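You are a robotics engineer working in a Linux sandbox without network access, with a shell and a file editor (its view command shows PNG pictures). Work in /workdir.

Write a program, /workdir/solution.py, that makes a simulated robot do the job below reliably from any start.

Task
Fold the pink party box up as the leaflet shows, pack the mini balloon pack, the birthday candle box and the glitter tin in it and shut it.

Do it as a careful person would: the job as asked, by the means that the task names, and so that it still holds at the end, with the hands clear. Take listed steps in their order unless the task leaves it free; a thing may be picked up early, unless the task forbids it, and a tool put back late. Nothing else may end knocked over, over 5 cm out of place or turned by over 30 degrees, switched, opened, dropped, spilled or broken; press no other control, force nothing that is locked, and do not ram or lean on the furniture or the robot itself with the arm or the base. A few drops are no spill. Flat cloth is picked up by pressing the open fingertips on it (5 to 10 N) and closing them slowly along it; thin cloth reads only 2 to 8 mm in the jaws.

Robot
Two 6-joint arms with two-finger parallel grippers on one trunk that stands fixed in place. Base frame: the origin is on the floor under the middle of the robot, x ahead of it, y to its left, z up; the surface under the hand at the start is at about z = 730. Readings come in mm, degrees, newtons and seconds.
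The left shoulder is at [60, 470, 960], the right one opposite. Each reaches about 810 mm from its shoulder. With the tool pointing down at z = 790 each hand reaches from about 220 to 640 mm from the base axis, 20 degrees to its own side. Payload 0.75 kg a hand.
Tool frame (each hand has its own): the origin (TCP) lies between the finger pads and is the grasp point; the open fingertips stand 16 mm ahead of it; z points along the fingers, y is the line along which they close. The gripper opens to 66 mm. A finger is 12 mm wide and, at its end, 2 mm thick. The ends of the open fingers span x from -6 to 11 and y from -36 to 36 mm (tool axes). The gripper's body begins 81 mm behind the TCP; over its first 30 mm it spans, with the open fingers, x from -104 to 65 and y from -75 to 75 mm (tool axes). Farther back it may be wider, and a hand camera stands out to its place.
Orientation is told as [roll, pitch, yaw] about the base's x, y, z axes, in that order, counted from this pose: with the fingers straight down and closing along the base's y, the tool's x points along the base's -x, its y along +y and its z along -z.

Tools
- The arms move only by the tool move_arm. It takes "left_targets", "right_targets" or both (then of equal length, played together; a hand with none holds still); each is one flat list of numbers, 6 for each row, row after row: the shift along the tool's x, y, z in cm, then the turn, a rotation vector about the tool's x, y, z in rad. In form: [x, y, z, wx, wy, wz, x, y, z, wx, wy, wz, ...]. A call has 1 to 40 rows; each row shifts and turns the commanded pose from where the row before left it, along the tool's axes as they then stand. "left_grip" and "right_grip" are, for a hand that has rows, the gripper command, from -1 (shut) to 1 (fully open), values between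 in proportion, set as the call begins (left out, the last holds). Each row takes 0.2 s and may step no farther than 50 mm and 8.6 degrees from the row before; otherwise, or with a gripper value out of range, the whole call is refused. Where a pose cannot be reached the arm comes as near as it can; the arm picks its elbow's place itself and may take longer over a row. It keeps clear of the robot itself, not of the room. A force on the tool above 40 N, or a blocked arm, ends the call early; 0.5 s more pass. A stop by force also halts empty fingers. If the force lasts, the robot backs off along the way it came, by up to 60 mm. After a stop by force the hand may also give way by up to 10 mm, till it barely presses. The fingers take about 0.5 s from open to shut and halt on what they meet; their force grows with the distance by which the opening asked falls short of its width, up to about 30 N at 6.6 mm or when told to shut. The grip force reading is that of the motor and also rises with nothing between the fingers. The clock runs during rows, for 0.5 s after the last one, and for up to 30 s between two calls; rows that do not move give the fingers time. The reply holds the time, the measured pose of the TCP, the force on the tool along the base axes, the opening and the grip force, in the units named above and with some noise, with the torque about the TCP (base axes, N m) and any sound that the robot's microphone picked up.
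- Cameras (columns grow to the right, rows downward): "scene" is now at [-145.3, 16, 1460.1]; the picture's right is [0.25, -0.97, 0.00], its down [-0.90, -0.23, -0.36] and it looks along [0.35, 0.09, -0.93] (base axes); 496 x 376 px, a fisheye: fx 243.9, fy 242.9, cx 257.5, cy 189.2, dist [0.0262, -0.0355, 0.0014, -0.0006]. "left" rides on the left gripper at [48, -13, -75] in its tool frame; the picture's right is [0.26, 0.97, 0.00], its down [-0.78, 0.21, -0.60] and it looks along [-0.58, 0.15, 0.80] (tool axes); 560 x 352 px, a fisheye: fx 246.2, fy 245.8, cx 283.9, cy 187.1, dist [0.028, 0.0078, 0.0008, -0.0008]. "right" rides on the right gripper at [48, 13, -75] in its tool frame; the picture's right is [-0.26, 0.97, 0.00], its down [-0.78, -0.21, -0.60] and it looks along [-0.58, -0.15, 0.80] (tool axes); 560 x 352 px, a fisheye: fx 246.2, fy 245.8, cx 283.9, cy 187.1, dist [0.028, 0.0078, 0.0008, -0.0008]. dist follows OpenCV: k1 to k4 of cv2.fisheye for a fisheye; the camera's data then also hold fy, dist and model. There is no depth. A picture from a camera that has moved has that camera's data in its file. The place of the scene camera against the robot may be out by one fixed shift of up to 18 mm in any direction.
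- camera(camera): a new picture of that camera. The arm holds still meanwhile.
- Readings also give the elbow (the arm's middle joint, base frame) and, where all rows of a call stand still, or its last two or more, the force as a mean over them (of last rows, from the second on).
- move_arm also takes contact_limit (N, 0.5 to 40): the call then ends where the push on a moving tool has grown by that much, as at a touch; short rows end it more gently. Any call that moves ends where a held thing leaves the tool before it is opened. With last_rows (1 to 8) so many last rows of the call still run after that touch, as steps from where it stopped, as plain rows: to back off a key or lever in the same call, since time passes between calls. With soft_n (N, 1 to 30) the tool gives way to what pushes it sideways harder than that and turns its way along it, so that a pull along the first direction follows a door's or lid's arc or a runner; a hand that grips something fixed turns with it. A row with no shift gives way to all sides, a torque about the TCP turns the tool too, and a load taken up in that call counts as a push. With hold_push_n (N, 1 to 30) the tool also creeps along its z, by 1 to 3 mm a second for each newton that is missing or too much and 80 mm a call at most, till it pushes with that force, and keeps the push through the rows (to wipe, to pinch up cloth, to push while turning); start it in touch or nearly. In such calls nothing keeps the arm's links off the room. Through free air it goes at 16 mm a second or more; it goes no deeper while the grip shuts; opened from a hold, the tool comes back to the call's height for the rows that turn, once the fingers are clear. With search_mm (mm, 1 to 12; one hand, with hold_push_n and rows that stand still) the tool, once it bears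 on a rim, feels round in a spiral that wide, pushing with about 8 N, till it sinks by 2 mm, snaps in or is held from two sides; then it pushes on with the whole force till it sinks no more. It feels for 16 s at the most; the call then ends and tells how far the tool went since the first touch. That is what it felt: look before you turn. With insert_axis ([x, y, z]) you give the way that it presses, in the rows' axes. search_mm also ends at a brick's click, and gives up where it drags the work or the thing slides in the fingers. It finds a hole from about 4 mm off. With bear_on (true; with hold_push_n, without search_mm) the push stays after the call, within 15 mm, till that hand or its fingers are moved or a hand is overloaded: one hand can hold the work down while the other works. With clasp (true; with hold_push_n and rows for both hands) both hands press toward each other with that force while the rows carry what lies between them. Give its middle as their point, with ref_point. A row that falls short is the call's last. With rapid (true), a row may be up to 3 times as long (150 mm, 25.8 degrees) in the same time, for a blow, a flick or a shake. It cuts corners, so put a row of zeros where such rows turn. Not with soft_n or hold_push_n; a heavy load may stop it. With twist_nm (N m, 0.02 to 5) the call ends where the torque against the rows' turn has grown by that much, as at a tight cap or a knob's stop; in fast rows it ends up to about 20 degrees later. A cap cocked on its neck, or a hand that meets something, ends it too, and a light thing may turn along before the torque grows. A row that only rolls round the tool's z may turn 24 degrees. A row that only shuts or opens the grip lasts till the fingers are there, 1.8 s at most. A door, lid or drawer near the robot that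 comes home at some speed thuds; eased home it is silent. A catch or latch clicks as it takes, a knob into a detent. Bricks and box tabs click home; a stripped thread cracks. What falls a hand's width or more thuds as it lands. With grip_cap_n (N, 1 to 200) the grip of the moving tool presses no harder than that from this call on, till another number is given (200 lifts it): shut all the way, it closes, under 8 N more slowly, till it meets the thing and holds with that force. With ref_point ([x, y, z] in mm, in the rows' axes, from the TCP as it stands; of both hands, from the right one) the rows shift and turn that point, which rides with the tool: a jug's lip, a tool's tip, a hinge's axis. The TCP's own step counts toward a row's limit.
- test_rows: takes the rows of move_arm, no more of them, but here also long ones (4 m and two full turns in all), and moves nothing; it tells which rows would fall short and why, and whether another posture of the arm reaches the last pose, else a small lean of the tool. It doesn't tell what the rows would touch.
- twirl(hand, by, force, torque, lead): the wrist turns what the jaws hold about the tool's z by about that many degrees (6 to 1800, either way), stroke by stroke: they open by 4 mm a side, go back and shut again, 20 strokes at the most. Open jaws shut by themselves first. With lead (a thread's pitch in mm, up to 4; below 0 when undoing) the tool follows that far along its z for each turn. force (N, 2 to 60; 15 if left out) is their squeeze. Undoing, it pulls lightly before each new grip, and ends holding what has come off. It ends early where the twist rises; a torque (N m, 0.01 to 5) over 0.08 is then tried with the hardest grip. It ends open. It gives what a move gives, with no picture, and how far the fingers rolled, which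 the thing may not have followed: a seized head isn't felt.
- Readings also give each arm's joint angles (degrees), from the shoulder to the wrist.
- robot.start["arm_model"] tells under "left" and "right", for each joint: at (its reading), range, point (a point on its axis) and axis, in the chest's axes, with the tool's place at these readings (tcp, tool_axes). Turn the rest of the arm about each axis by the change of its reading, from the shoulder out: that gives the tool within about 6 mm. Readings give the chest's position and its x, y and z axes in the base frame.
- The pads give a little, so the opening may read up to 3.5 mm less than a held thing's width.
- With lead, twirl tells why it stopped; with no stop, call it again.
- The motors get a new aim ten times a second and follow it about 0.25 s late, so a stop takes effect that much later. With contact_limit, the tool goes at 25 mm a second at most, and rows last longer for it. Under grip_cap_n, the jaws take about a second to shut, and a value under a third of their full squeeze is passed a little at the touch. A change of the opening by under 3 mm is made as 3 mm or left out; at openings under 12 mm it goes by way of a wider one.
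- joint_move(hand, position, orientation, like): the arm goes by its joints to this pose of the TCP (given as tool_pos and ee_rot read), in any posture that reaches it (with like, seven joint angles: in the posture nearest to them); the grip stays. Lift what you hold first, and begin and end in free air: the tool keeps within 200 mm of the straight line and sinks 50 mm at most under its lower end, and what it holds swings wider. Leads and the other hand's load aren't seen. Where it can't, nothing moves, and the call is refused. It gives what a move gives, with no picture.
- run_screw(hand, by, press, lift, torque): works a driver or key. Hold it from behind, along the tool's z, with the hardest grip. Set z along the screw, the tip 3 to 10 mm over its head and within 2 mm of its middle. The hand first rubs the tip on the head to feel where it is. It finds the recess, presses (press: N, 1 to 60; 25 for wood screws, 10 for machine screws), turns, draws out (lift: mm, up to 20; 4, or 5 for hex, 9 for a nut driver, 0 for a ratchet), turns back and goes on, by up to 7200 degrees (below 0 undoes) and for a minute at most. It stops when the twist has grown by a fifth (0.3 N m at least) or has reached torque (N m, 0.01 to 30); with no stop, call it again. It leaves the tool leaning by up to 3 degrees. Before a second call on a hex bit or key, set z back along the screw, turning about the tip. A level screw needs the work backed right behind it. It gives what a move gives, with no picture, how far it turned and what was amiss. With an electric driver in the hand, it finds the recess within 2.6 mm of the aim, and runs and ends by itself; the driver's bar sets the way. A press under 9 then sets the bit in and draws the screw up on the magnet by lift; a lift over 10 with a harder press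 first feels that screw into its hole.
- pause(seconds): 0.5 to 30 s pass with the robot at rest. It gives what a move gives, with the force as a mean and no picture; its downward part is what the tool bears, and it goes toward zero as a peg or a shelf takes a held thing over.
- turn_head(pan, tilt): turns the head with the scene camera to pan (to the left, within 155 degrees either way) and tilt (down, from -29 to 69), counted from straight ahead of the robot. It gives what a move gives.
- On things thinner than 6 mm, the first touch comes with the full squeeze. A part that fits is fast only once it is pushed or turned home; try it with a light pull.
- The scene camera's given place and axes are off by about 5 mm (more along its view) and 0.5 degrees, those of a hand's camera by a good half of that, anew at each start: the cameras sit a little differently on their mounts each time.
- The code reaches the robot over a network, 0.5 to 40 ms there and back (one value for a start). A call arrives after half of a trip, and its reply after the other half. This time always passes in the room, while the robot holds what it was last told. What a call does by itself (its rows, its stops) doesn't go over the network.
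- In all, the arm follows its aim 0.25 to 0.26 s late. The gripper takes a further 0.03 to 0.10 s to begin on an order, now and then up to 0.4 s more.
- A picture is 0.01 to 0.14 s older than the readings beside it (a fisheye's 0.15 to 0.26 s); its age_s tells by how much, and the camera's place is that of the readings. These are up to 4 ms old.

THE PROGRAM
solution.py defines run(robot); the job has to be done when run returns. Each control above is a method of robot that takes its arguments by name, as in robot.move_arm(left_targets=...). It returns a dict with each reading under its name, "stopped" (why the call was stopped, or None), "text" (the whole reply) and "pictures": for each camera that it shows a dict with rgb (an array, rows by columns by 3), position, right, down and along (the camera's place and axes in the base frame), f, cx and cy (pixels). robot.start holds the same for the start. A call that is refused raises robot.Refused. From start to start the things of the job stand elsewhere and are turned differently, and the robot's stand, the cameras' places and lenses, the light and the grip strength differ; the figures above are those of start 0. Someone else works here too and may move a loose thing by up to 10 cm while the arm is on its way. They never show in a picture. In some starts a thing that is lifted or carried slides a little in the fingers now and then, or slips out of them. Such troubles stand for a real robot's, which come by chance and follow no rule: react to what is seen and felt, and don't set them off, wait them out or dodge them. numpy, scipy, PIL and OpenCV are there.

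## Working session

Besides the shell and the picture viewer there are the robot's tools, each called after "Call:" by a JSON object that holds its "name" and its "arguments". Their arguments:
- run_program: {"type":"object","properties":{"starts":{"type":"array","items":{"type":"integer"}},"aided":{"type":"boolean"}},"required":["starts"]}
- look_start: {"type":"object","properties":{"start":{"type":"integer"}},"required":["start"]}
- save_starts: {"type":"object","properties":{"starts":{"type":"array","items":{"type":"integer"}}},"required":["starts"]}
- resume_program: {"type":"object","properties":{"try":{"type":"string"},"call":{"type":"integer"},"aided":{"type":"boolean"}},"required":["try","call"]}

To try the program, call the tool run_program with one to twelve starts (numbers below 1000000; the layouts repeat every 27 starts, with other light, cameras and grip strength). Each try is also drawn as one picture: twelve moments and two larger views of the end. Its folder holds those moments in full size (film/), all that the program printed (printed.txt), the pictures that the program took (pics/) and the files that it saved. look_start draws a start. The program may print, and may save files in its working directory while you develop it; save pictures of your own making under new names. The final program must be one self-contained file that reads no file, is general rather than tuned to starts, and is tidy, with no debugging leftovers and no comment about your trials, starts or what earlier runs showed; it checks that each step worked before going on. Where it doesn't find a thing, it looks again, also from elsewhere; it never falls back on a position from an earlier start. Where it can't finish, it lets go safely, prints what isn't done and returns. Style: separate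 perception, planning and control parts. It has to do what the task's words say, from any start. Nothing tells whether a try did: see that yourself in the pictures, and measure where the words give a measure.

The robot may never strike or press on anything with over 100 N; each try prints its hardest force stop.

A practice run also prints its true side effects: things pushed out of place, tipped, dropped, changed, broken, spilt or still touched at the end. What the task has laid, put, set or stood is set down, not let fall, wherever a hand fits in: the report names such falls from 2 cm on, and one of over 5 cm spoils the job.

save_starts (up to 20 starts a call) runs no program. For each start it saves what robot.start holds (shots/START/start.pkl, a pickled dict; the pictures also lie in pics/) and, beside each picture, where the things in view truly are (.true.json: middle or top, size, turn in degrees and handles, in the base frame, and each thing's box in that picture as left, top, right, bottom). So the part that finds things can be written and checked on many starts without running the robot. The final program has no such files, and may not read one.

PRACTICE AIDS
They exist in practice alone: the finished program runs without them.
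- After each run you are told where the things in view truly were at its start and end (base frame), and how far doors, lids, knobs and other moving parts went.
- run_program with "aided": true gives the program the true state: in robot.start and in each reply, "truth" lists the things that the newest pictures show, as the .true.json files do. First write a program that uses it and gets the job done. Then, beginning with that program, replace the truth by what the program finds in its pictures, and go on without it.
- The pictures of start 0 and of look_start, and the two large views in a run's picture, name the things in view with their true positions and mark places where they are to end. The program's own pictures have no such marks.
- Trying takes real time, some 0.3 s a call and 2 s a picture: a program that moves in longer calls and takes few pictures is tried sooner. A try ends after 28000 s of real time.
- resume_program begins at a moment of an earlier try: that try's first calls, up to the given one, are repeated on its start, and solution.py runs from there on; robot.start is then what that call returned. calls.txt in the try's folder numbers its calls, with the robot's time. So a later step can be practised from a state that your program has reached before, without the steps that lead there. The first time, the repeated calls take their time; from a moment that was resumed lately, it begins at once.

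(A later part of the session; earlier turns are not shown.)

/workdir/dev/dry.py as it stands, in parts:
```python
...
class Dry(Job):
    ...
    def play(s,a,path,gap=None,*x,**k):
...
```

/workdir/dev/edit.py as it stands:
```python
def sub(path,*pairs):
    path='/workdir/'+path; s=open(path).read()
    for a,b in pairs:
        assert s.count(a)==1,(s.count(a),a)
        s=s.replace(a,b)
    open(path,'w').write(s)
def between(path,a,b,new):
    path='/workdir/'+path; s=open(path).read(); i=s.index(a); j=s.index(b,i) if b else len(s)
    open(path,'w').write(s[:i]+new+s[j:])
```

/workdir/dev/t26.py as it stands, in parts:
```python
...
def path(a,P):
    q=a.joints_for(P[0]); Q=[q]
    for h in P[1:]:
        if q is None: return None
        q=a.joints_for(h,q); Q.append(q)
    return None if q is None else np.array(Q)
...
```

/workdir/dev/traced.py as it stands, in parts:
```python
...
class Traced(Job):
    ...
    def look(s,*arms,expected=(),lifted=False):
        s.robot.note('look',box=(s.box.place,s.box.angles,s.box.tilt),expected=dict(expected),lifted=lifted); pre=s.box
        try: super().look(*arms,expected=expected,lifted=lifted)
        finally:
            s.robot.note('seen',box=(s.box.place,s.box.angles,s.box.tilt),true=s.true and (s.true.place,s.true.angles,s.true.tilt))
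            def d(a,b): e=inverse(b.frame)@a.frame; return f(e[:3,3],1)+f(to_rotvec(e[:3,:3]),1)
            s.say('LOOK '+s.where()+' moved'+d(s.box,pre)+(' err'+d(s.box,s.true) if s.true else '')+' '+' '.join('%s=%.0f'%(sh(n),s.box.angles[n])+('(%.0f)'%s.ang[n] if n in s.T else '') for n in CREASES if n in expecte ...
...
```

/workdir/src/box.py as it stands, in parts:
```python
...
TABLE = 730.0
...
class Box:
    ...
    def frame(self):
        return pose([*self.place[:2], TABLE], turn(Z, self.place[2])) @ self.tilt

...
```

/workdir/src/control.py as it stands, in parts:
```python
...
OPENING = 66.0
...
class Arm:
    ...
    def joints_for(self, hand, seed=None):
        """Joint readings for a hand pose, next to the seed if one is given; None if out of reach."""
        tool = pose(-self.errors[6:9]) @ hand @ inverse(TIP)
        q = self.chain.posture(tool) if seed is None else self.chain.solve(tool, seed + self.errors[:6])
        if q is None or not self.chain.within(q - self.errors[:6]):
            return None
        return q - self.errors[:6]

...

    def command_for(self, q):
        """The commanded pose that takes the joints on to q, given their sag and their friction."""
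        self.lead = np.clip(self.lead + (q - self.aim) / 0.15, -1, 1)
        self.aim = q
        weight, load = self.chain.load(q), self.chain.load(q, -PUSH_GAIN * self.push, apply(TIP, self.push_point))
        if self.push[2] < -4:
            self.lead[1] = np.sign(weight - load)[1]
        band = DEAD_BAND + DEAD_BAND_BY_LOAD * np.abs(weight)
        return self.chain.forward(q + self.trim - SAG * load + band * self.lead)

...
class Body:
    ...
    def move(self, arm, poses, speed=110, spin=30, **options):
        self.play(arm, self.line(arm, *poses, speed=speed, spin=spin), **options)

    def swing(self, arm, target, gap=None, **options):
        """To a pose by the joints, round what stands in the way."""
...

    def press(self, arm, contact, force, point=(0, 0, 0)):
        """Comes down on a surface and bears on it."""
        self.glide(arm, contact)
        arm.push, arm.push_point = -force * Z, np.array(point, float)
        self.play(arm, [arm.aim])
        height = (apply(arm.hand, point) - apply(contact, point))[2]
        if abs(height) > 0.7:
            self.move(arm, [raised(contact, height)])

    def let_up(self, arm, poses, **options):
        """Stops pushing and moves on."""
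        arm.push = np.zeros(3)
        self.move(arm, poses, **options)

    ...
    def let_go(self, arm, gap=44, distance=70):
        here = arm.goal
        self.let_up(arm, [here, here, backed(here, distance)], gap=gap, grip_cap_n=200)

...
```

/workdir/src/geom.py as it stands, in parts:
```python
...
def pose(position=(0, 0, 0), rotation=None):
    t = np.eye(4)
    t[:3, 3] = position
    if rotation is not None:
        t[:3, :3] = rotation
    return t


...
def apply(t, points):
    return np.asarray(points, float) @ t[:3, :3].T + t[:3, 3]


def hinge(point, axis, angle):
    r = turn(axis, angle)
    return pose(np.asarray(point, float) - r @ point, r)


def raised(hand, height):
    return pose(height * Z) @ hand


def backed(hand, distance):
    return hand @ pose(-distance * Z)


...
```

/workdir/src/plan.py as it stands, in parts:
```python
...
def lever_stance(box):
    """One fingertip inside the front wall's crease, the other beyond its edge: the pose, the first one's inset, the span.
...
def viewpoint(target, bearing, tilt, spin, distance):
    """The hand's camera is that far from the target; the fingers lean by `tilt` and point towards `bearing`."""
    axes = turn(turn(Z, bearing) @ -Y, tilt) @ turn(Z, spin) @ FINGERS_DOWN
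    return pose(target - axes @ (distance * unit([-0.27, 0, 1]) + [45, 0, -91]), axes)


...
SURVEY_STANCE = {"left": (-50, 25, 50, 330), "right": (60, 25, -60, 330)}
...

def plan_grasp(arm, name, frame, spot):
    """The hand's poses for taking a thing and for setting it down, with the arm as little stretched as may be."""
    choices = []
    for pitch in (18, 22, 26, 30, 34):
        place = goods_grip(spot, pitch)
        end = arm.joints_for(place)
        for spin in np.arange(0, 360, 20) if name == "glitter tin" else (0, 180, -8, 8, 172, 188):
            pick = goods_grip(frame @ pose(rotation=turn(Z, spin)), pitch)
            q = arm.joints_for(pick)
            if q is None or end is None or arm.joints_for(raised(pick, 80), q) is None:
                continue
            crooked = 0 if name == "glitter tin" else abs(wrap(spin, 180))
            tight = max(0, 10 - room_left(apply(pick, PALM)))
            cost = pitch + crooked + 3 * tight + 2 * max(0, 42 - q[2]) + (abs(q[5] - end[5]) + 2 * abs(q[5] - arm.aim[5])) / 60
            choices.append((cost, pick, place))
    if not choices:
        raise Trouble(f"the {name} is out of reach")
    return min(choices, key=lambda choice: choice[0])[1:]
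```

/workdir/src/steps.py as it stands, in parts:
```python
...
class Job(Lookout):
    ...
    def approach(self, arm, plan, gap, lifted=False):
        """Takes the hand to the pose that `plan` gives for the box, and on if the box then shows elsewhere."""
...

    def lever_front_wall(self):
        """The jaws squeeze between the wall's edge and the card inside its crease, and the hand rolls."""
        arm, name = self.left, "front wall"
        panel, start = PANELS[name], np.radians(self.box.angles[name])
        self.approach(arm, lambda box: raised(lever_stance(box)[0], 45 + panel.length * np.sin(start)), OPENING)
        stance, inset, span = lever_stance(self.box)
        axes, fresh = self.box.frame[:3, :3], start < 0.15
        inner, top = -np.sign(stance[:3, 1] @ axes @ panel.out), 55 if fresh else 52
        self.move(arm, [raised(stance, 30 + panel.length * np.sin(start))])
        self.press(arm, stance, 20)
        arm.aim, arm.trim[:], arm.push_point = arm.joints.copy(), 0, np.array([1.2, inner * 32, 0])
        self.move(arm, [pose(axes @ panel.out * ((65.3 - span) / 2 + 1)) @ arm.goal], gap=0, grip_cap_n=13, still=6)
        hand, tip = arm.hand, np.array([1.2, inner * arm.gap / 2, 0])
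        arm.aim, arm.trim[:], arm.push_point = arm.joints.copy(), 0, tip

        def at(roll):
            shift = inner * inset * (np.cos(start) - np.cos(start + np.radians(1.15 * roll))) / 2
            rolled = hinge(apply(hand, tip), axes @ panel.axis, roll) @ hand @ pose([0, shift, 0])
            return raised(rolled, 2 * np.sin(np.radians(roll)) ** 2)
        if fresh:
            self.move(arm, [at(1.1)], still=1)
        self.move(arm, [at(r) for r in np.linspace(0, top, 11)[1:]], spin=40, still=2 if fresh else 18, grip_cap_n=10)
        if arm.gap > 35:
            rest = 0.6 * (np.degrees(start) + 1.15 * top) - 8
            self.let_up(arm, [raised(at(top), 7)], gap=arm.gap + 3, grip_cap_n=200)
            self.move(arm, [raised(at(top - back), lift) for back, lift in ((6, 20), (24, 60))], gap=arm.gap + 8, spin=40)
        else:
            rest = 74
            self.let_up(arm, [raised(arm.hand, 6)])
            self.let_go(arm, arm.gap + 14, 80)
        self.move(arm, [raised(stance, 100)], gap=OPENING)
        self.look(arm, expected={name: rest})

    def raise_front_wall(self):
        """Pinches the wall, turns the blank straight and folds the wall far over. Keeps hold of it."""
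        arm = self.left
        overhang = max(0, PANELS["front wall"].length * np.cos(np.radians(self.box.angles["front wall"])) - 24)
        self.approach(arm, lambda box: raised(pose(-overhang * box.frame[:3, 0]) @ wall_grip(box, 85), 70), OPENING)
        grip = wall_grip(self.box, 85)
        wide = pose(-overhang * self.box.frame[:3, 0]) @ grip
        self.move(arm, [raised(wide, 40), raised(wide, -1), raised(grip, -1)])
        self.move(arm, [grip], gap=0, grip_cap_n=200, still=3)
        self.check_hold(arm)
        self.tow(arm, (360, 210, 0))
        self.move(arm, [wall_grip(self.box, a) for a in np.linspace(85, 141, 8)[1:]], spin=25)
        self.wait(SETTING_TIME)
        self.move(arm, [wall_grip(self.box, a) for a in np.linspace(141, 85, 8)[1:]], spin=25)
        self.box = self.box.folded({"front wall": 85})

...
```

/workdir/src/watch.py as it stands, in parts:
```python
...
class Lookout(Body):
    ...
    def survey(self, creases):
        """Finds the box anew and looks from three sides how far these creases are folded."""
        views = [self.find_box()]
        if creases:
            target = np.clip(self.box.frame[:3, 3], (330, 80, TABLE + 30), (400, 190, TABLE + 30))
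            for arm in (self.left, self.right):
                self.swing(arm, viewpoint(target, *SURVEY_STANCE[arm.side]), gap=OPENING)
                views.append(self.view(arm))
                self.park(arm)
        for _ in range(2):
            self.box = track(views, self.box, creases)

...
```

Call:
{"name": "resume_program", "arguments": {"try": "080_start31", "call": 70, "aided": true}}

```text
start 31: the program ran to its end; ended at 184 s after 68 calls; force stops 0; side effects: none; picture: runs/083_start31/film.png
truly, at the start (base frame, mm): pink party box middle [366.0, 293.0, 731.0], turned -107.0 degrees; mini balloon pack middle [505.0, -31.0, 747.0], turned -20.0 degrees; pink party box inside top [370.0, 292.0, 733.0], turned -107.0 degrees; birthday candle box middle [435.0, -185.0, 747.0], turned -27.0 degrees; glitter tin middle [470.0, -108.0, 747.0], turned -24.0 degrees; pink party box back wall middle [442.0, 270.0, 731.0], turned to -0.0 degrees (shut 90.0, open 0.0); pink party box left back ear middle [470.0, 368.0, 731.0], turned to 0.0 degrees (shut 90.0, open 0.0); pink party box left outer wall middle [399.0, 399.0, 731.0], turned to -0.0 degrees (shut 90.0, open 0.0); pink party box lid middle [516.0, 247.0, 731.0], turned to -0.0 degrees (shut 90.0, open 0.0); pink party box left lid wing middle [543.0, 335.0, 731.0], turned to 0.0 degrees (shut 90.0, open 0.0); pink party box left wall top middle [408.0, 428.0, 731.0], turned to -0.0 degrees (shut 90.0, open 0.0); goods board middle [470.0, -108.0, 734.0], turned -24.0 degrees; pink party box left inner wall middle [416.0, 457.0, 731.0], turned to -0.0 degrees (shut 90.0, open 0.0); pink party box right back ear middle [411.0, 172.0, 731.0], turned to 0.0 degrees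 (shut 90.0, open 0.0); pink party box front wall middle [291.0, 316.0, 731.0], turned to 0.0 degrees (shut 90.0, open 0.0); pink party box left front ear middle [322.0, 413.0, 731.0], turned to -0.0 degrees (shut 90.0, open 0.0)
truly, at the end (base frame, mm): pink party box middle [381.0, 235.0, 731.0], turned -103.0 degrees; mini balloon pack middle [505.0, -31.0, 747.0], turned -20.0 degrees; pink party box inside top [385.0, 234.0, 733.0], turned -103.0 degrees; birthday candle box middle [435.0, -185.0, 747.0], turned -27.0 degrees; glitter tin middle [470.0, -108.0, 747.0], turned -24.0 degrees; pink party box front wall middle [305.0, 253.0, 732.0], turned to 1.4 degrees (shut 90.0, open 0.0); pink party box back wall middle [458.0, 217.0, 732.0], turned to 0.2 degrees (shut 90.0, open 0.0); pink party box right front ear middle [282.0, 154.0, 732.0], turned to 0.0 degrees (shut 90.0, open 0.0); pink party box left front ear middle [329.0, 353.0, 733.0], turned to 1.2 degrees (shut 90.0, open 0.0); pink party box right outer wall middle [355.0, 127.0, 732.0], turned to 0.3 degrees (shut 90.0, open 0.0); pink party box left outer wall middle [407.0, 343.0, 732.0], turned to 0.3 degrees (shut 90.0, open 0.0); pink party box right wall top middle [348.0, 97.0, 732.0], turned to -0.2 degrees (shut 90.0, open 0.0); pink party box left wall top middle [414.0, 373.0, 732.0], turned to 0.1 degrees (shut 90.0, open 0.0); pink party box right back ear middle [433.0, 118.0, 732.0], turned to 0.3 degrees (shut 90.0, open 0.0); pink party box left back ear middle [480.0, 317.0, 732.0], turned to 0.9 degrees (shut 90.0, open 0.0); pink party box right inner wall middle [341.0, 68.0, 732.0], turned to -0.1 degrees (shut 90.0, open 0.0)
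truly, parts that move: pink party box back wall turns from 90 (shut) to 0 (open) degrees: -0 at the start, -0.2 to 0.3 on the way, 0.2 at the end; pink party box left back ear turns from 90 (shut) to 0 (open) degrees: 0 at the start, 0 to 1.1 on the way, 0.9 at the end; pink party box left outer wall turns from 90 (shut) to 0 (open) degrees: -0 at the start, -0 to 1 on the way, 0.3 at the end; pink party box lid turns from 90 (shut) to 0 (open) degrees: -0 at the start, -0.1 to -0 on the way, -0.1 at the end; pink party box left lid wing turns from 90 (shut) to 0 (open) degrees: 0 at the start, 0 to 0 on the way, 0 at the end; pink party box left wall top turns from 90 (shut) to 0 (open) degrees: -0 at the start, -0 to 0.1 on the way, 0.1 at the end; pink party box left inner wall turns from 90 (shut) to 0 (open) degrees: -0 at the start, -0 to 0.1 on the way, 0.1 at the end; pink party box right back ear turns from 90 (shut) to 0 (open) degrees: 0 at the start, 0 to 0.3 on the way, 0.3 at the end
at10 [-4.4 -3.3  4.4]
F18 top 35 [-3.6 -3.2  4.5] [-9.9  6.2 22.6] box z -0.0 [-3.  -3.4 19. ]
at10 [-6.4 -2.7  4.5]
F18 top 40 [-5.6 -2.8  4.5] [-10.7   6.5  24.8] box z 0.3 [-7.8 -3.7 18. ]
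at10 [-8.2 -2.2  4.7]
F18 top 45 [-6.7 -2.1  4.3] [-9.6  5.6 22.9] box z 16.8 [-7.5 -2.   4.5]
   back 37 [-6.7 -2.   4.7] [ 3.  -1.4 21.6] box z -0.1 [-9.7 -0.5 21.1]
at10 [-3.4 -3.6  4.8]
F18 top 50 [-1.7 -3.4  4.3] [-7.7  5.7 23.4] box z 12.7 [-2.4 -3.7  4.6]
   back 42 [-1.5 -3.5  4.6] [ 1.3 -0.6 24.7] box z 0.2 [-3.2 -4.9 17.8]
at10 [-6.  -4.6  4.9]
F18 top 55 [-4.1 -4.2  4.3] [-11.    8.   25.7] box z 12.9 [-5.6 -4.7  4.7]
   back 47 [-5.2 -4.7  4.2] [ 6.3 -3.9 24. ] box z 14.8 [-5.5 -4.8  4. ]
   back 39 [-4.6 -4.3  4.8] [ 4.  -3.2 23.5] box z -0.2 [-6.5 -3.9 17.5]
at10 [-13.2  -2.4   4.9]
F10 top 45 [-12.4  -2.4   5.3] [-9.1  3.9 15.6] box z 0.2 [-13.1  -1.8  20.4]
at10 [-13.3  -1.1   4.9]
F10 top 50 [-12.3  -0.8   4.7] [-9.6  6.4 17.2] box z 14.5 [-12.3  -1.1   4.5]
   back 42 [-11.8  -0.8   5.1] [ 6.2 -3.8 15.6] box z -0.1 [-12.9  -0.   18.4]
```

```bash
cd /workdir; python3 - <<'E'
import sys; sys.path.insert(0,'dev')
from edit import *
between('src/steps.py','    def lever_front_wall(self):','    def raise_front_wall(self):','''    def lever_front_wall(self):
        """The jaws squeeze between the wall's edge and the card inside its crease, and the hand rolls."""
        arm, name = self.left, "front wall"
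        panel, start = PANELS[name], np.radians(self.box.angles[name])
        self.approach(arm, lambda box: raised(lever_stance(box)[0], 45 + panel.length * np.sin(start)), OPENING)
        stance, inset, span = lever_stance(self.box)
        out, axis = self.box.frame[:3, :3] @ panel.out, self.box.frame[:3, :3] @ panel.axis
        inner, fresh = -np.sign(stance[:3, 1] @ out), start < 0.15
        top = 55 if fresh else 52
        self.move(arm, [raised(stance, 30 + panel.length * np.sin(start))])
        self.press(arm, stance, 20)
        arm.rest_on(inner)
        self.move(arm, [pose(out * ((65.3 - span) / 2 + 1)) @ arm.goal], gap=0, grip_cap_n=13, still=6)
        hand, tip = arm.rest_on(inner)

        def at(roll):
            shift = inner * inset * (np.cos(start) - np.cos(start + np.radians(1.15 * roll))) / 2
            return hinge(tip, axis, roll) @ hand @ pose([0, shift, 0])
        if fresh:
            self.move(arm, [at(1.1)], still=1)
        self.move(arm, [at(r) for r in np.linspace(0, top, 11)[1:]], spin=40, still=2 if fresh else 18, grip_cap_n=10)
        if arm.gap > 35:
            rest = 0.6 * (np.degrees(start) + 1.15 * top) - 8
            self.roll_back(arm, inner, axis, 2, 4)
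            self.roll_back(arm, inner, axis, top - 28, 7)
            self.let_up(arm, [raised(arm.hand, 15), raised(arm.hand, 55)])
        else:
            rest = 76
            self.roll_back(arm, inner, axis, top + 6)
            self.let_go(arm, 40, 80)
        self.move(arm, [raised(stance, 100)], gap=OPENING)
        self.look(arm, expected={name: rest})

    def roll_back(self, arm, finger, axis, angle, widen=0):
        """The hand rolls back on one fingertip: lifted at a flat angle, that would take the card along."""
        hand, tip = arm.rest_on(finger)
        wider, arm.push = hand @ pose([0, -finger * widen / 2, 0]), -11 * Z
        grip = dict(gap=arm.gap + widen, grip_cap_n=200) if widen else {}
        self.move(arm, [hinge(tip, axis, -a) @ wider for a in np.linspace(0, angle, 2 + angle // 7)], spin=40, **grip)

''')
sub('src/control.py',("""    def command_for(self, q):""",'''    def rest_on(self, finger):
        """Takes the pose that the hand has got to as its aim, bearing on one fingertip. Returns pose and tip."""
        self.aim, self.trim[:] = self.joints.copy(), 0
        self.push_point = np.array([1.2, finger * self.gap / 2, 0])
        return self.hand, apply(self.hand, self.push_point)

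    def command_for(self, q):'''))
E
cat > solution.py <<'E'
import sys; sys.path.insert(0,'/workdir/dev')
from traced import *
def run(robot):
    j=Traced(robot,resume=('080_start31',70))
    for _ in range(3):
        if j.box.angles['front wall']<50: j.lever_front_wall()
E
```

```text
(no output)
```

Call:
{"name": "resume_program", "arguments": {"try": "080_start31", "call": 70, "aided": true}}

```text
start 31: the program ran to its end; ended at 147 s after 36 calls; force stops 0; side effects: none; picture: runs/084_start31/film.png
truly, at the start (base frame, mm): pink party box middle [366.0, 293.0, 731.0], turned -107.0 degrees; mini balloon pack middle [505.0, -31.0, 747.0], turned -20.0 degrees; pink party box inside top [370.0, 292.0, 733.0], turned -107.0 degrees; birthday candle box middle [435.0, -185.0, 747.0], turned -27.0 degrees; glitter tin middle [470.0, -108.0, 747.0], turned -24.0 degrees; pink party box back wall middle [442.0, 270.0, 731.0], turned to -0.0 degrees (shut 90.0, open 0.0); pink party box left back ear middle [470.0, 368.0, 731.0], turned to 0.0 degrees (shut 90.0, open 0.0); pink party box left outer wall middle [399.0, 399.0, 731.0], turned to -0.0 degrees (shut 90.0, open 0.0); pink party box lid middle [516.0, 247.0, 731.0], turned to -0.0 degrees (shut 90.0, open 0.0); pink party box left lid wing middle [543.0, 335.0, 731.0], turned to 0.0 degrees (shut 90.0, open 0.0); pink party box left wall top middle [408.0, 428.0, 731.0], turned to -0.0 degrees (shut 90.0, open 0.0); goods board middle [470.0, -108.0, 734.0], turned -24.0 degrees; pink party box left inner wall middle [416.0, 457.0, 731.0], turned to -0.0 degrees (shut 90.0, open 0.0); pink party box right back ear middle [411.0, 172.0, 731.0], turned to 0.0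 degrees (shut 90.0, open 0.0); pink party box front wall middle [291.0, 316.0, 731.0], turned to 0.0 degrees (shut 90.0, open 0.0); pink party box left front ear middle [322.0, 413.0, 731.0], turned to -0.0 degrees (shut 90.0, open 0.0)
truly, at the end (base frame, mm): pink party box middle [368.0, 238.0, 732.0], turned -106.0 degrees; mini balloon pack middle [505.0, -31.0, 747.0], turned -20.0 degrees; pink party box inside top [371.0, 237.0, 733.0], turned -106.0 degrees; birthday candle box middle [435.0, -185.0, 747.0], turned -27.0 degrees; glitter tin middle [470.0, -108.0, 747.0], turned -24.0 degrees; pink party box front wall middle [312.0, 254.0, 758.0], turned to 77.5 degrees (shut 90.0, open 0.0); pink party box left front ear middle [340.0, 352.0, 757.0], turned to -1.2 degrees (shut 90.0, open 0.0); pink party box right front ear middle [284.0, 156.0, 757.0], turned to -1.2 degrees (shut 90.0, open 0.0); pink party box left outer wall middle [398.0, 345.0, 732.0], turned to 0.0 degrees (shut 90.0, open 0.0); pink party box left wall top middle [406.0, 375.0, 732.0], turned to -0.0 degrees (shut 90.0, open 0.0); pink party box back wall middle [444.0, 217.0, 732.0], turned to -0.0 degrees (shut 90.0, open 0.0); pink party box right outer wall middle [337.0, 132.0, 732.0], turned to 0.3 degrees (shut 90.0, open 0.0); pink party box left inner wall middle [414.0, 404.0, 732.0], turned to -0.0 degrees (shut 90.0, open 0.0); pink party box left back ear middle [470.0, 316.0, 732.0], turned to 0.1 degrees (shut 90.0, open 0.0); pink party box right wall top middle [329.0, 102.0, 732.0], turned to -0.1 degrees (shut 90.0, open 0.0); pink party box right back ear middle [415.0, 119.0, 732.0], turned to 0.1 degrees (shut 90.0, open 0.0)
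truly, parts that move: pink party box back wall turns from 90 (shut) to 0 (open) degrees: -0 at the start, -0 to 0.1 on the way, -0 at the end; pink party box left back ear turns from 90 (shut) to 0 (open) degrees: 0 at the start, 0 to 0.1 on the way, 0.1 at the end; pink party box left outer wall turns from 90 (shut) to 0 (open) degrees: -0 at the start, -0 to 0.9 on the way, 0 at the end; pink party box lid turns from 90 (shut) to 0 (open) degrees: -0 at the start, -0.1 to -0 on the way, -0.1 at the end; pink party box left lid wing turns from 90 (shut) to 0 (open) degrees: 0 at the start, 0 to 0 on the way, 0 at the end; pink party box left wall top turns from 90 (shut) to 0 (open) degrees: -0 at the start, -0 to -0 on the way, -0 at the end; pink party box left inner wall turns from 90 (shut) to 0 (open) degrees: -0 at the start, -0 to -0 on the way, -0 at the end; pink party box right back ear turns from 90 (shut) to 0 (open) degrees: 0 at the start, 0 to 0.1 on the way, 0.1 at the end
```

```bash
cd /workdir; cut -c1-180 runs/084_start31/trace.txt
```

```text
70 104s == lever_front_wall
71 108s swing<approach:34<lever_front_wall l [-66 -4 45] e[-0 -1 -1] g65.9 F[8 -3 -5]  box[371 237 -16 0]
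74 109s LOOK approach:35<lever_front_wall moved[0.3 -0.8 0.0][-0.0 0.0 -0.0] err[4.2 -3.8 -0.3][0.1 -0.1 -0.5] 
75 110s lever_front_wall:81 l [-67 -5 32] e[-1 -1 1] g65.9 F[2 -1 3] 
76 111s press<lever_front_wall:82 l [-70 -7 9] e[0 -1 0] g65.9 F[-6 3 4] 
77 112s press<lever_front_wall:82 l [-66 -4 3] e[0 0 2] g65.9 F[-9 1 10] 
78 112s press<lever_front_wall:82 l [-66 -4 3] e[0 0 2] g65.9 F[-11 4 28] 
79 113s press<lever_front_wall:82 l [-66 -4 3] e[0 0 -0] g65.9 F[-5 0 23] 
80 115s lever_front_wall:84 l [-63 -4 3] e[3 0 0] g60.0 F[7 -1 18]  box[369 238 -15 -0]
81 116s lever_front_wall:91 l [-63 -4 4] e[0 -0 -0] g59.9 F[-4 3 20] 
82 119s lever_front_wall:92 l [-48 -4 25] e[1 0 -0] g50.7 F[-10 4 28] fw=69
83 120s roll_back:110<lever_front_wall l [-50 -4 25] e[0 0 -1] g52.8 F[9 -3 14] fw=32
84 122s roll_back:110<lever_front_wall l [-60 -4 17] e[-0 -0 -0] g58.7 F[5 -1 15] 
85 123s lever_front_wall:97 l [-58 -4 71] e[2 -1 0] g59.9 F[-1 1 -5] 
86 124s lever_front_wall:102 l [-64 -6 101] e[-1 -2 -1] g65.9 F[7 -3 -3] 
88 125s lever_front_wall:103 
89 125s LOOK lever_front_wall:103 moved[-2.1 0.6 0.0][-0.0 -0.0 0.4] err[4.8 -3.6 -0.2][0.0 0.1 -0.6] fw=32(32)
89 125s == lever_front_wall
90 126s swing<approach:34<lever_front_wall l [-67 26 76] e[-2 -1 1] g65.9 F[1 -2 4] 
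93 128s LOOK approach:35<lever_front_wall moved[-0.1 0.2 0.0][-0.0 -0.0 -0.0] err[4.7 -3.4 -0.2][0.0 0.1 -0.6] 
94 128s lever_front_wall:81 l [-68 27 61] e[-2 -0 0] g65.9 F[3 -0 3] 
95 130s press<lever_front_wall:82 l [-70 26 10] e[-1 -0 0] g65.9 F[-6 1 4] 
96 131s press<lever_front_wall:82 l [-66 27 3] e[-0 -1 2] g65.9 F[-8 1 15] 
97 131s press<lever_front_wall:82 l [-66 27 4] e[0 -0 2] g65.9 F[-8 2 34] 
98 132s press<lever_front_wall:82 l [-66 27 3] e[0 -0 -0] g65.9 F[-8 2 26] 
99 134s lever_front_wall:84 l [-60 27 3] e[4 -0 0] g49.2 F[7 -0 19] fw=41 box[363 240 -15 -0]
100 140s lever_front_wall:92 l [-37 27 8] e[6 0 -11] g7.4 F[2 -0 12] fw=138 lfe=-6 rfe=-6 box[359 241 -15 0]
101 143s roll_back:110<lever_front_wall l [-47 27 4] e[-7 -0 -1] g2.9 F[-4 -3 21] fw=82 lfe=-1 rfe=-1
102 145s let_go<lever_front_wall:101 l [-65 29 80] e[-1 2 -3] g39.9 F[6 -2 -4] fw=78 box[368 238 -16 0]
103 146s lever_front_wall:102 l [-65 27 101] e[-1 0 -0] g65.9 F[-7 2 1] 
105 147s lever_front_wall:103 
106 147s LOOK lever_front_wall:103 moved[-2.2 -0.4 0.0][-0.0 -0.0 -0.3] err[3.7 -3.6 -0.4][-0.0 0.1 -0.5] fw=76(78)
```

```bash
cd /workdir; python3 - <<'E'
import sys; sys.path.insert(0,'dev')
from edit import *
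sub('src/control.py',("""        arm.push, arm.push_point = -force * Z, np.array(point, float)
        self.play(arm, [arm.aim])
        height = (apply(arm.hand, point) - apply(contact, point))[2]
        if abs(height) > 0.7:
            self.move(arm, [raised(contact, height)])
""","""        arm.push, arm.push_point = -min(force, 12) * Z, np.zeros(3)
        self.play(arm, [arm.aim])
        arm.push = -force * Z
        self.move(arm, [raised(contact, (arm.hand - contact)[2, 3])])
"""),("def press(self, arm, contact, force, point=(0, 0, 0)):","def press(self, arm, contact, force):"))
sub('src/watch.py',("""            target = np.clip(self.box.frame[:3, 3], (330, 80, TABLE + 30), (400, 190, TABLE + 30))
            for arm in (self.left, self.right):
                self.swing(arm, viewpoint(target, *SURVEY_STANCE[arm.side]), gap=OPENING)
""","""            for arm in (self.left, self.right):
                self.swing(arm, survey_pose(arm, self.box), gap=OPENING)
"""))
sub('src/plan.py',("""def plan_grasp(arm""",'''def survey_pose(arm, box):
    """The hand's camera looks at the box, or as near to it as the arm reaches."""
    middle = np.array([340, 110, TABLE + 30])
    target = np.clip(box.frame[:3, 3], middle - [10, 30, 0], middle + [60, 80, 0])
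    hands = [viewpoint(point, *SURVEY_STANCE[arm.side]) for point in np.linspace(target, middle, 5)]
    return next((hand for hand in hands if arm.joints_for(backed(hand, -10)) is not None), hands[-1])


def plan_grasp(arm'''))
E
cat > solution.py <<'E'
import sys; sys.path.insert(0,'/workdir/dev')
from traced import *
def run(robot):
    Traced(robot).run()
E
cp solution.py dev/full.py; timeout 500 python3 dev/dry.py 5 | tail -3; cat src/sight.py
```

```text
5 [470. 286.   3.] 
from box import *

# ---------------------------------------------------------------------------
# Perception: pictures
# ---------------------------------------------------------------------------


class View:
    """A picture, sorted into pink card, plain background and what is too dark to tell."""

    def __init__(self, picture, carrier, state):
        self.carrier, self.state = carrier, state
        self.focal = np.array([picture["f"], picture["fy"]])
        self.centre = np.array([picture["cx"], picture["cy"]])
        self.bend = np.r_[picture["dist"][::-1], 1.0]
        self.rgb = cv2.GaussianBlur(picture["rgb"].astype(np.float32), (0, 0), 0.7)
        red, green, blue = self.rgb.transpose(2, 0, 1)
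        total = red + green + blue + 30
        self.magenta = (red + blue) / 2 - green
        self.card = (self.magenta > 0.036 * total) & (self.magenta > 9) & (np.abs(red - blue - 0.1 * total) < 0.14 * total)
        self.ground = (self.magenta < 0.018 * total) & ((total > 330) | (red - blue > 0.09 * total)) & (total > 150)

    def camera(self, errors=None):
        return self.carrier.camera_at(self.state, errors)

    def pixels(self, points):
        """Where points that are given in the camera's axes show."""
        radius = np.hypot(points[..., 0], points[..., 1]) + 1e-9
        angle = np.arctan2(radius, points[..., 2])
        bent = angle * np.polyval(self.bend, np.minimum(angle, 1.35) ** 2)
        return self.centre + self.focal * points[..., :2] * (bent / radius)[..., None]

    def project(self, points):
        return self.pixels(apply(inverse(self.camera()), points))

    def slopes(self, points, camera):
        """The pixels of points in the room, and how they move with each millimetre along x, y and z."""
        near = self.pixels(apply(inverse(camera), points + np.vstack([np.zeros(3), 0.1 * np.eye(3)])[:, None]))
        return near[0], 10 * (near[1:] - near[0]).transpose(1, 2, 0)

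    def from_above(self, centre, reach, step, height):
        """Pixel maps of a level square round a centre: rows run along x, columns along y."""
        ticks = np.arange(-reach, reach + step / 2, step)
        grid = np.stack(np.broadcast_arrays(centre[0] + ticks[:, None], centre[1] + ticks, height), -1)
        return self.project(grid).astype(np.float32)


def sample(image, pixels, smooth=False):
    return cv2.remap(image.astype(np.float32), pixels.astype(np.float32), None,
                     cv2.INTER_LINEAR if smooth else cv2.INTER_NEAREST)


def crossings(pixels, normals, reach, level, inside, outside):
    """How far along each normal the picture passes from inside to outside; NaN where it does not."""
    steps = np.arange(-reach - 4, reach + 4.1, 0.5)
    rays = pixels[:, None] + normals[:, None] * steps[:, None]
    level, inside, outside = sample(level, rays, True), sample(inside, rays), sample(outside, rays)
    fall = level[:, 6:-10] - level[:, 10:-6]
    valid = inside[:, :-16] * inside[:, 4:-12] * outside[:, 12:-4] * outside[:, 16:]
    rows, best = np.arange(len(pixels)), (fall * valid * np.exp(-(steps[8:-8] / reach) ** 2)).argmax(1)
    around = np.clip(best[:, None] + np.arange(-3, 4), 0, fall.shape[1] - 1)
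    weights = np.maximum(fall[rows[:, None], around] - 0.4 * fall[rows, best][:, None], 1e-6)
    found = (weights * steps[8:-8][around]).sum(1) / weights.sum(1)
    return np.where((valid[rows, best] > 0) & (fall[rows, best] > 0) & (np.abs(found) < reach - 0.5), found, np.nan)


# ---------------------------------------------------------------------------
# Perception: the box's model fitted to its outline in the pictures
# ---------------------------------------------------------------------------

NAMES = list(PANELS)
CREASES = NAMES[1:]


def rim(outline, spacing):
    """Points along a closed outline, and the outward normals there."""
    points, normals = [], []
    sense = np.sign(cv2.contourArea(outline.astype(np.float32), True))
    for a, b in zip(outline, np.roll(outline, -1, 0)):
        count = int(np.linalg.norm(b - a) / spacing + 1)
        points += [a + (b - a) * (i + 0.5) / count for i in range(count)]
        normals += [sense * unit([b[1] - a[1], a[0] - b[0]])] * count
    return np.pad(points, ((0, 0), (0, 1))), np.pad(normals, ((0, 0), (0, 1)))


def carried_by(name):
    return [name] + (carried_by(PANELS[name].parent) if PANELS[name].parent else [])


RIMS = [rim(PANELS[name].outline, 4.0) for name in NAMES]
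RIM_PANEL = np.concatenate([[i] * len(points) for i, (points, _) in enumerate(RIMS)])
RIM_POINTS, RIM_NORMALS = (np.vstack(part) for part in zip(*RIMS))
CARRIES = np.array([[crease in carried_by(name) for crease in CREASES] for name in NAMES])


def rim_in_room(box, eye):
    """Rim points on those faces of the panels that are turned to the eye, their normals, and the faces' slant."""
    frames = np.array(list(box.frames().values()))[RIM_PANEL]
    points = np.einsum("nij,nj->ni", frames[:, :3, :3], RIM_POINTS) + frames[:, :3, 3]
    facing = (unit(eye - points) * frames[:, :3, 2]).sum(1)
    points += frames[:, :3, 2] * CARD * (facing > 0)[:, None]
    return points, np.einsum("nij,nj->ni", frames[:, :3, :3], RIM_NORMALS), frames[:, :3, 2], np.abs(facing)


def silhouette(view, pixels):
    mask = np.zeros(view.card.shape, np.uint8)
    for outline in np.split(np.round(16 * pixels).astype(np.int32), np.flatnonzero(np.diff(RIM_PANEL)) + 1):
        cv2.fillPoly(mask, [outline], 1, shift=4)
    return mask


def shadow(view, box):
    """The pixels that the box would cover."""
    camera = view.camera()
    return silhouette(view, view.pixels(apply(inverse(camera), rim_in_room(box, camera[:3, 3])[0])))


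def outline_misfit(view, box, reach):
    """For points of the box's outline: their panel, their place, the slope of the misfit there and the misfit (px)."""
    camera = view.camera()
    points, outward, upward, facing = rim_in_room(box, camera[:3, 3])
    pixels, slopes = view.slopes(points, camera)
    along = unit(np.einsum("nij,nj->ni", slopes, np.cross(upward, outward)))
    normals = along[:, ::-1] * [1, -1]
    normals *= np.sign(np.einsum("ni,nij,nj->n", normals, slopes, outward))[:, None]
    covered = sample(silhouette(view, pixels), pixels[:, None] + normals[:, None] * np.array([-4, -2, 2, 3.5, 5])[:, None])
    keep = np.flatnonzero(covered[:, :2].all(1) & ~covered[:, 2:].any(1) & (facing > 0.08))
    found = crossings(pixels[keep], normals[keep], reach, view.magenta, view.card, view.ground) if len(keep) else keep
    keep, found = keep[np.isfinite(found)], found[np.isfinite(found)]
    return RIM_PANEL[keep], points[keep], np.einsum("ni,nij->nj", normals[keep], slopes[keep]), found


def box_slopes(box, panels, points, slopes):
    """How the misfit changes with x, y, yaw, height, roll, pitch and each crease."""
    frames = box.frames()
    floor = frames["floor"]
    axes = np.array([Z, floor[:3, 0], floor[:3, 1]] + [frames[name][:3, :3] @ PANELS[name].axis for name in CREASES])
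    pivots = np.array([[*box.place[:2], TABLE], floor[:3, 3], floor[:3, 3]]
                      + [apply(frames[name], PANELS[name].crease) for name in CREASES])
    turns = np.radians(np.cross(points, slopes) @ axes.T - slopes @ np.cross(axes, pivots).T)
    return np.column_stack([slopes[:, :2], turns[:, 0], slopes @ floor[:3, 2], turns[:, 1:3], turns[:, 3:] * CARRIES[panels]])


def camera_slopes(view, points, slopes):
    """How the misfit changes with the errors of what carries the camera."""
    errors, back = view.carrier.errors, inverse(view.camera())
    moves = np.array([view.camera(errors + 0.01 * step) @ back for step in np.eye(len(errors))])
    spins = moves[:, [2, 0, 1], [1, 2, 0]]
    return -100 * (np.cross(points, slopes) @ spins.T + slopes @ moves[:, :3, 3].T)


def changed(box, step):
    angles = {name: box.angles[name] + change for name, change in zip(CREASES, step[6:])}
    return Box(*(box.place + step[:3]), angles, box.tilt @ pose(step[3] * Z, from_rotvec([*step[4:6], 0])))


def fit_outline(views, box, doubt, reaches, carriers=()):
    """Fits the box, and the errors of the carriers, to the pictures. Returns the box and how doubtful each value stays."""
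    first = np.cumsum([len(doubt)] + [len(carrier.errors) for carrier in carriers])
    prior = np.concatenate([doubt] + [carrier.doubt for carrier in carriers]) ** -2.0
    offset = np.concatenate([np.zeros(len(doubt))] + [carrier.errors for carrier in carriers])
    for reach in reaches:
        rows, misfits, noises = [], [], []
        for view in views:
            near = max(3.0, reach * view.carrier.closeness)
            panels, points, slopes, misfit = outline_misfit(view, box, near)
            block = np.zeros((len(misfit), len(prior)))
            block[:, :len(doubt)] = box_slopes(box, panels, points, slopes)
            if view.carrier in carriers:
                i = carriers.index(view.carrier)
                block[:, first[i]:first[i + 1]] = camera_slopes(view, points, slopes)
            rows.append(block)
            misfits.append(misfit)
            noises.append(np.hypot(0.1 * near, 0.5 * np.linalg.norm(slopes, axis=1)))
        noise = np.concatenate(noises)
        rows, misfit, step = np.vstack(rows) / noise[:, None], np.concatenate(misfits) / noise, np.zeros(len(prior))
        for bound in (6, 4, 3, 2, 2, 2):
            weighted = rows.T * (0.15 / (1 + ((misfit - rows @ step) / bound) ** 2) ** 2)
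            information = weighted @ rows + np.diag(prior)
            step = np.linalg.solve(information, weighted @ misfit - prior * offset)
        offset += step
        box = changed(box, step[:len(doubt)])
        for carrier, a, b in zip(carriers, first, first[1:]):
            carrier.errors = offset[a:b].copy()
    return box, np.sqrt(np.diag(np.linalg.inv(information)))


def doubt_of(box, place, lift=0.0, loose=()):
    """How far the box may be from where it is thought to be, in the order of `changed`."""
    def give(name):
        lying = not lift and all(abs(box.angles[crease]) < 4 for crease in carried_by(name)[:-1])
        return 12 if name in loose else 0.05 if lying else 1.5
    return np.array([place, place, place / 2, lift, lift / 2, lift / 2] + [give(name) for name in CREASES]) + 0.01


def search_table(view, box, reach, yaws):
    """Where within reach the box matches the pink in a picture best."""
    step, size = 4.0, 320
    evidence = view.card.astype(np.float32) - view.ground
    around = sample(evidence, view.from_above(box.place, size + reach, step, TABLE), True)
    inner, best = view.from_above(box.place, size, step, TABLE), (-np.inf, None)
    for yaw in yaws:
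        shape = sample(shadow(view, Box(*(box.place + yaw * Z), box.angles, box.tilt)), inner, True)
        _, score, _, (column, row) = cv2.minMaxLoc(cv2.matchTemplate(around, shape, cv2.TM_CCORR))
        if score > best[0]:
            best = score, box.place + [row * step - reach, column * step - reach, yaw]
    return Box(*best[1], box.angles, box.tilt)


def match(views, box):
    """How much pink, less how much background, the box would cover in the pictures."""
    masks = [shadow(view, box) > 0 for view in views]
    return sum((int(view.card[mask].sum()) - int(view.ground[mask].sum())) / view.carrier.closeness ** 2
               for view, mask in zip(views, masks))


def bare_share(view, box):
    """The share of the box's place in a picture at which the background shows."""
    mask = shadow(view, box) > 0
    return (view.ground[mask].sum() + 1) / (view.ground[mask].sum() + view.card[mask].sum() + 1)


def shows(views, box):
    """Whether the box is to be seen at that place in one of the pictures."""
    return any(view.card[shadow(view, box) > 0].sum() > 400 and bare_share(view, box) < 0.3 for view in views)


def blur(view, box):
    """How far the outline in a picture lies from the box's, as a rule (px)."""
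    misfit = outline_misfit(view, box, 4)[3]
    return np.median(np.abs(misfit)) if len(misfit) > 20 else np.inf


def scan_crease(views, box, name):
    """The fold of one crease that matches best; where the pictures do not tell, the expected one stays."""
    expected = box.angles[name]
    angles = [expected + change for change in range(-120, 121, 8) if -4 < expected + change < 130]
    return box.folded({name: max(angles, key=lambda a: match(views, box.folded({name: a})) - 6 * abs(a - expected))})


def track(views, box, loose=(), lifted=False):
    """The box as the pictures show it; the first is the scene's. `loose` names the creases that were worked on."""
    def refined(box):
        for name in loose:
            box = scan_crease(views, box, name)
        box = fit_outline(views, box, doubt_of(box, 8, 8 * lifted), (30, 20, 12))[0]
        return fit_outline(views, box, doubt_of(box, 4, 4 * lifted, loose), (12, 8, 5, 3))[0]
    found = [refined(box)]
    if not lifted and bare_share(views[0], found[0]) > 0.06:
        moved = box
        for reach, yaws in ((160, range(-48, 49, 6)), (32, range(-6, 7, 3))):
            moved = search_table(views[0], moved, reach, yaws)
        found.append(refined(moved))
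    return max(found, key=lambda box: match(views, box))


# ---------------------------------------------------------------------------
# Perception: the goods
# ---------------------------------------------------------------------------

SHELF_SIDE = -330.0


def goods_mask(view, name):
    red, green, blue = view.rgb.transpose(2, 0, 1)
    total = red + green + blue + 40
    if name == "balloon pack":
        return (blue - red > 0.1 * total) & (blue - green > 0.04 * total)
    if name == "candle box":
        return (green - blue - 0.8 * np.abs(red - green) > 0.095 * total) & (red > green - 0.02 * total)
    return (green - red > 0.06 * total) & (green - blue > 0.07 * total)


def goods_rim(name):
    length, width, height = GOODS[name]
    if name == "glitter tin":
        outline = np.array([turn(Z, a) @ X * length / 2 for a in range(0, 360, 10)])
    else:
        corners = np.array([(1, 1, 0), (-1, 1, 0), (-1, -1, 0), (1, -1, 0)]) * [length / 2, width / 2, 0]
        outline = np.linspace(corners, np.roll(corners, 1, 0), 6)[1:].reshape(-1, 3)
    return np.vstack([outline, outline + height * Z])


def spot_goods(views, name, near, reach):
    """The place within reach where the thing's colour shows best, or None. `near` also tells its top's height."""
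    step, radius = 3.0, GOODS[name][0] / 2
    seen = np.max([sample(goods_mask(view, name), view.from_above(near, reach + 60, step, near[2])) for view in views], 0)
    ticks = np.arange(-60, 61, step)
    distance = np.hypot(ticks[:, None], ticks)
    disc = ((distance < radius) - 1.0 * (np.abs(distance - radius - 16) < 8)) / (distance < radius).sum()
    score = np.minimum(cv2.matchTemplate(seen, disc.astype(np.float32), cv2.TM_CCORR), 0.7)
    offsets = np.moveaxis(np.indices(score.shape), 0, -1) * step - reach
    score[near[1] + offsets[..., 1] < SHELF_SIDE] = 0
    best = np.unravel_index((score - np.linalg.norm(offsets, axis=-1) / 1500).argmax(), score.shape)
    return np.array([*(near[:2] + offsets[best]), near[2]]) if score[best] > 0.2 else None


def fit_goods(views, name, top, levels):
    """The frame under a thing that was spotted at `top` and lies on one of the levels, or None."""
    body, ways = goods_rim(name), np.array([(turn(Z, a) @ X)[:2] for a in range(0, 360, 10)]).T
    ring = top + np.array([turn(Z, a) @ X * (GOODS[name][0] / 2 + 26) for a in range(0, 360, 15)])
    extents = []
    for view in views:
        region = cv2.fillPoly(np.zeros(view.card.shape, np.uint8), [np.int32(view.project(ring))], 1)
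        _, labels, stats, _ = cv2.connectedComponentsWithStats(region * goods_mask(view, name))
        areas = stats[1:, cv2.CC_STAT_AREA]
        if areas.sum() > 0.06 * region.sum() > 0:
            pixels = np.argwhere(np.isin(labels, 1 + np.flatnonzero(areas > 0.02 * areas.max() + 2)))[:, ::-1]
            extents.append((view, (pixels @ ways).max(0)))
    if not extents:
        return None

    def misfit(x, level):
        points = apply(pose([*x[:2], level], turn(Z, x[2])), body)
        return np.concatenate([(view.project(points) @ ways).max(0) - extent - x[3] for view, extent in extents] + [4 * x[3:]])

    def fit_on(level):
        yaws = (0,) if name == "glitter tin" else (0, 45, 90, 135)
        fits = [least_squares(misfit, [*top[:2], yaw, 0], loss="cauchy", args=(level,), max_nfev=25) for yaw in yaws]
        x, y, yaw, rim_width = min(fits, key=lambda fit: fit.cost).x
        return abs(rim_width - 0.3) + 0.8 * levels.index(level), pose([x, y, level], turn(Z, yaw))
    return min(map(fit_on, levels), key=lambda fit: fit[0])[1]
```

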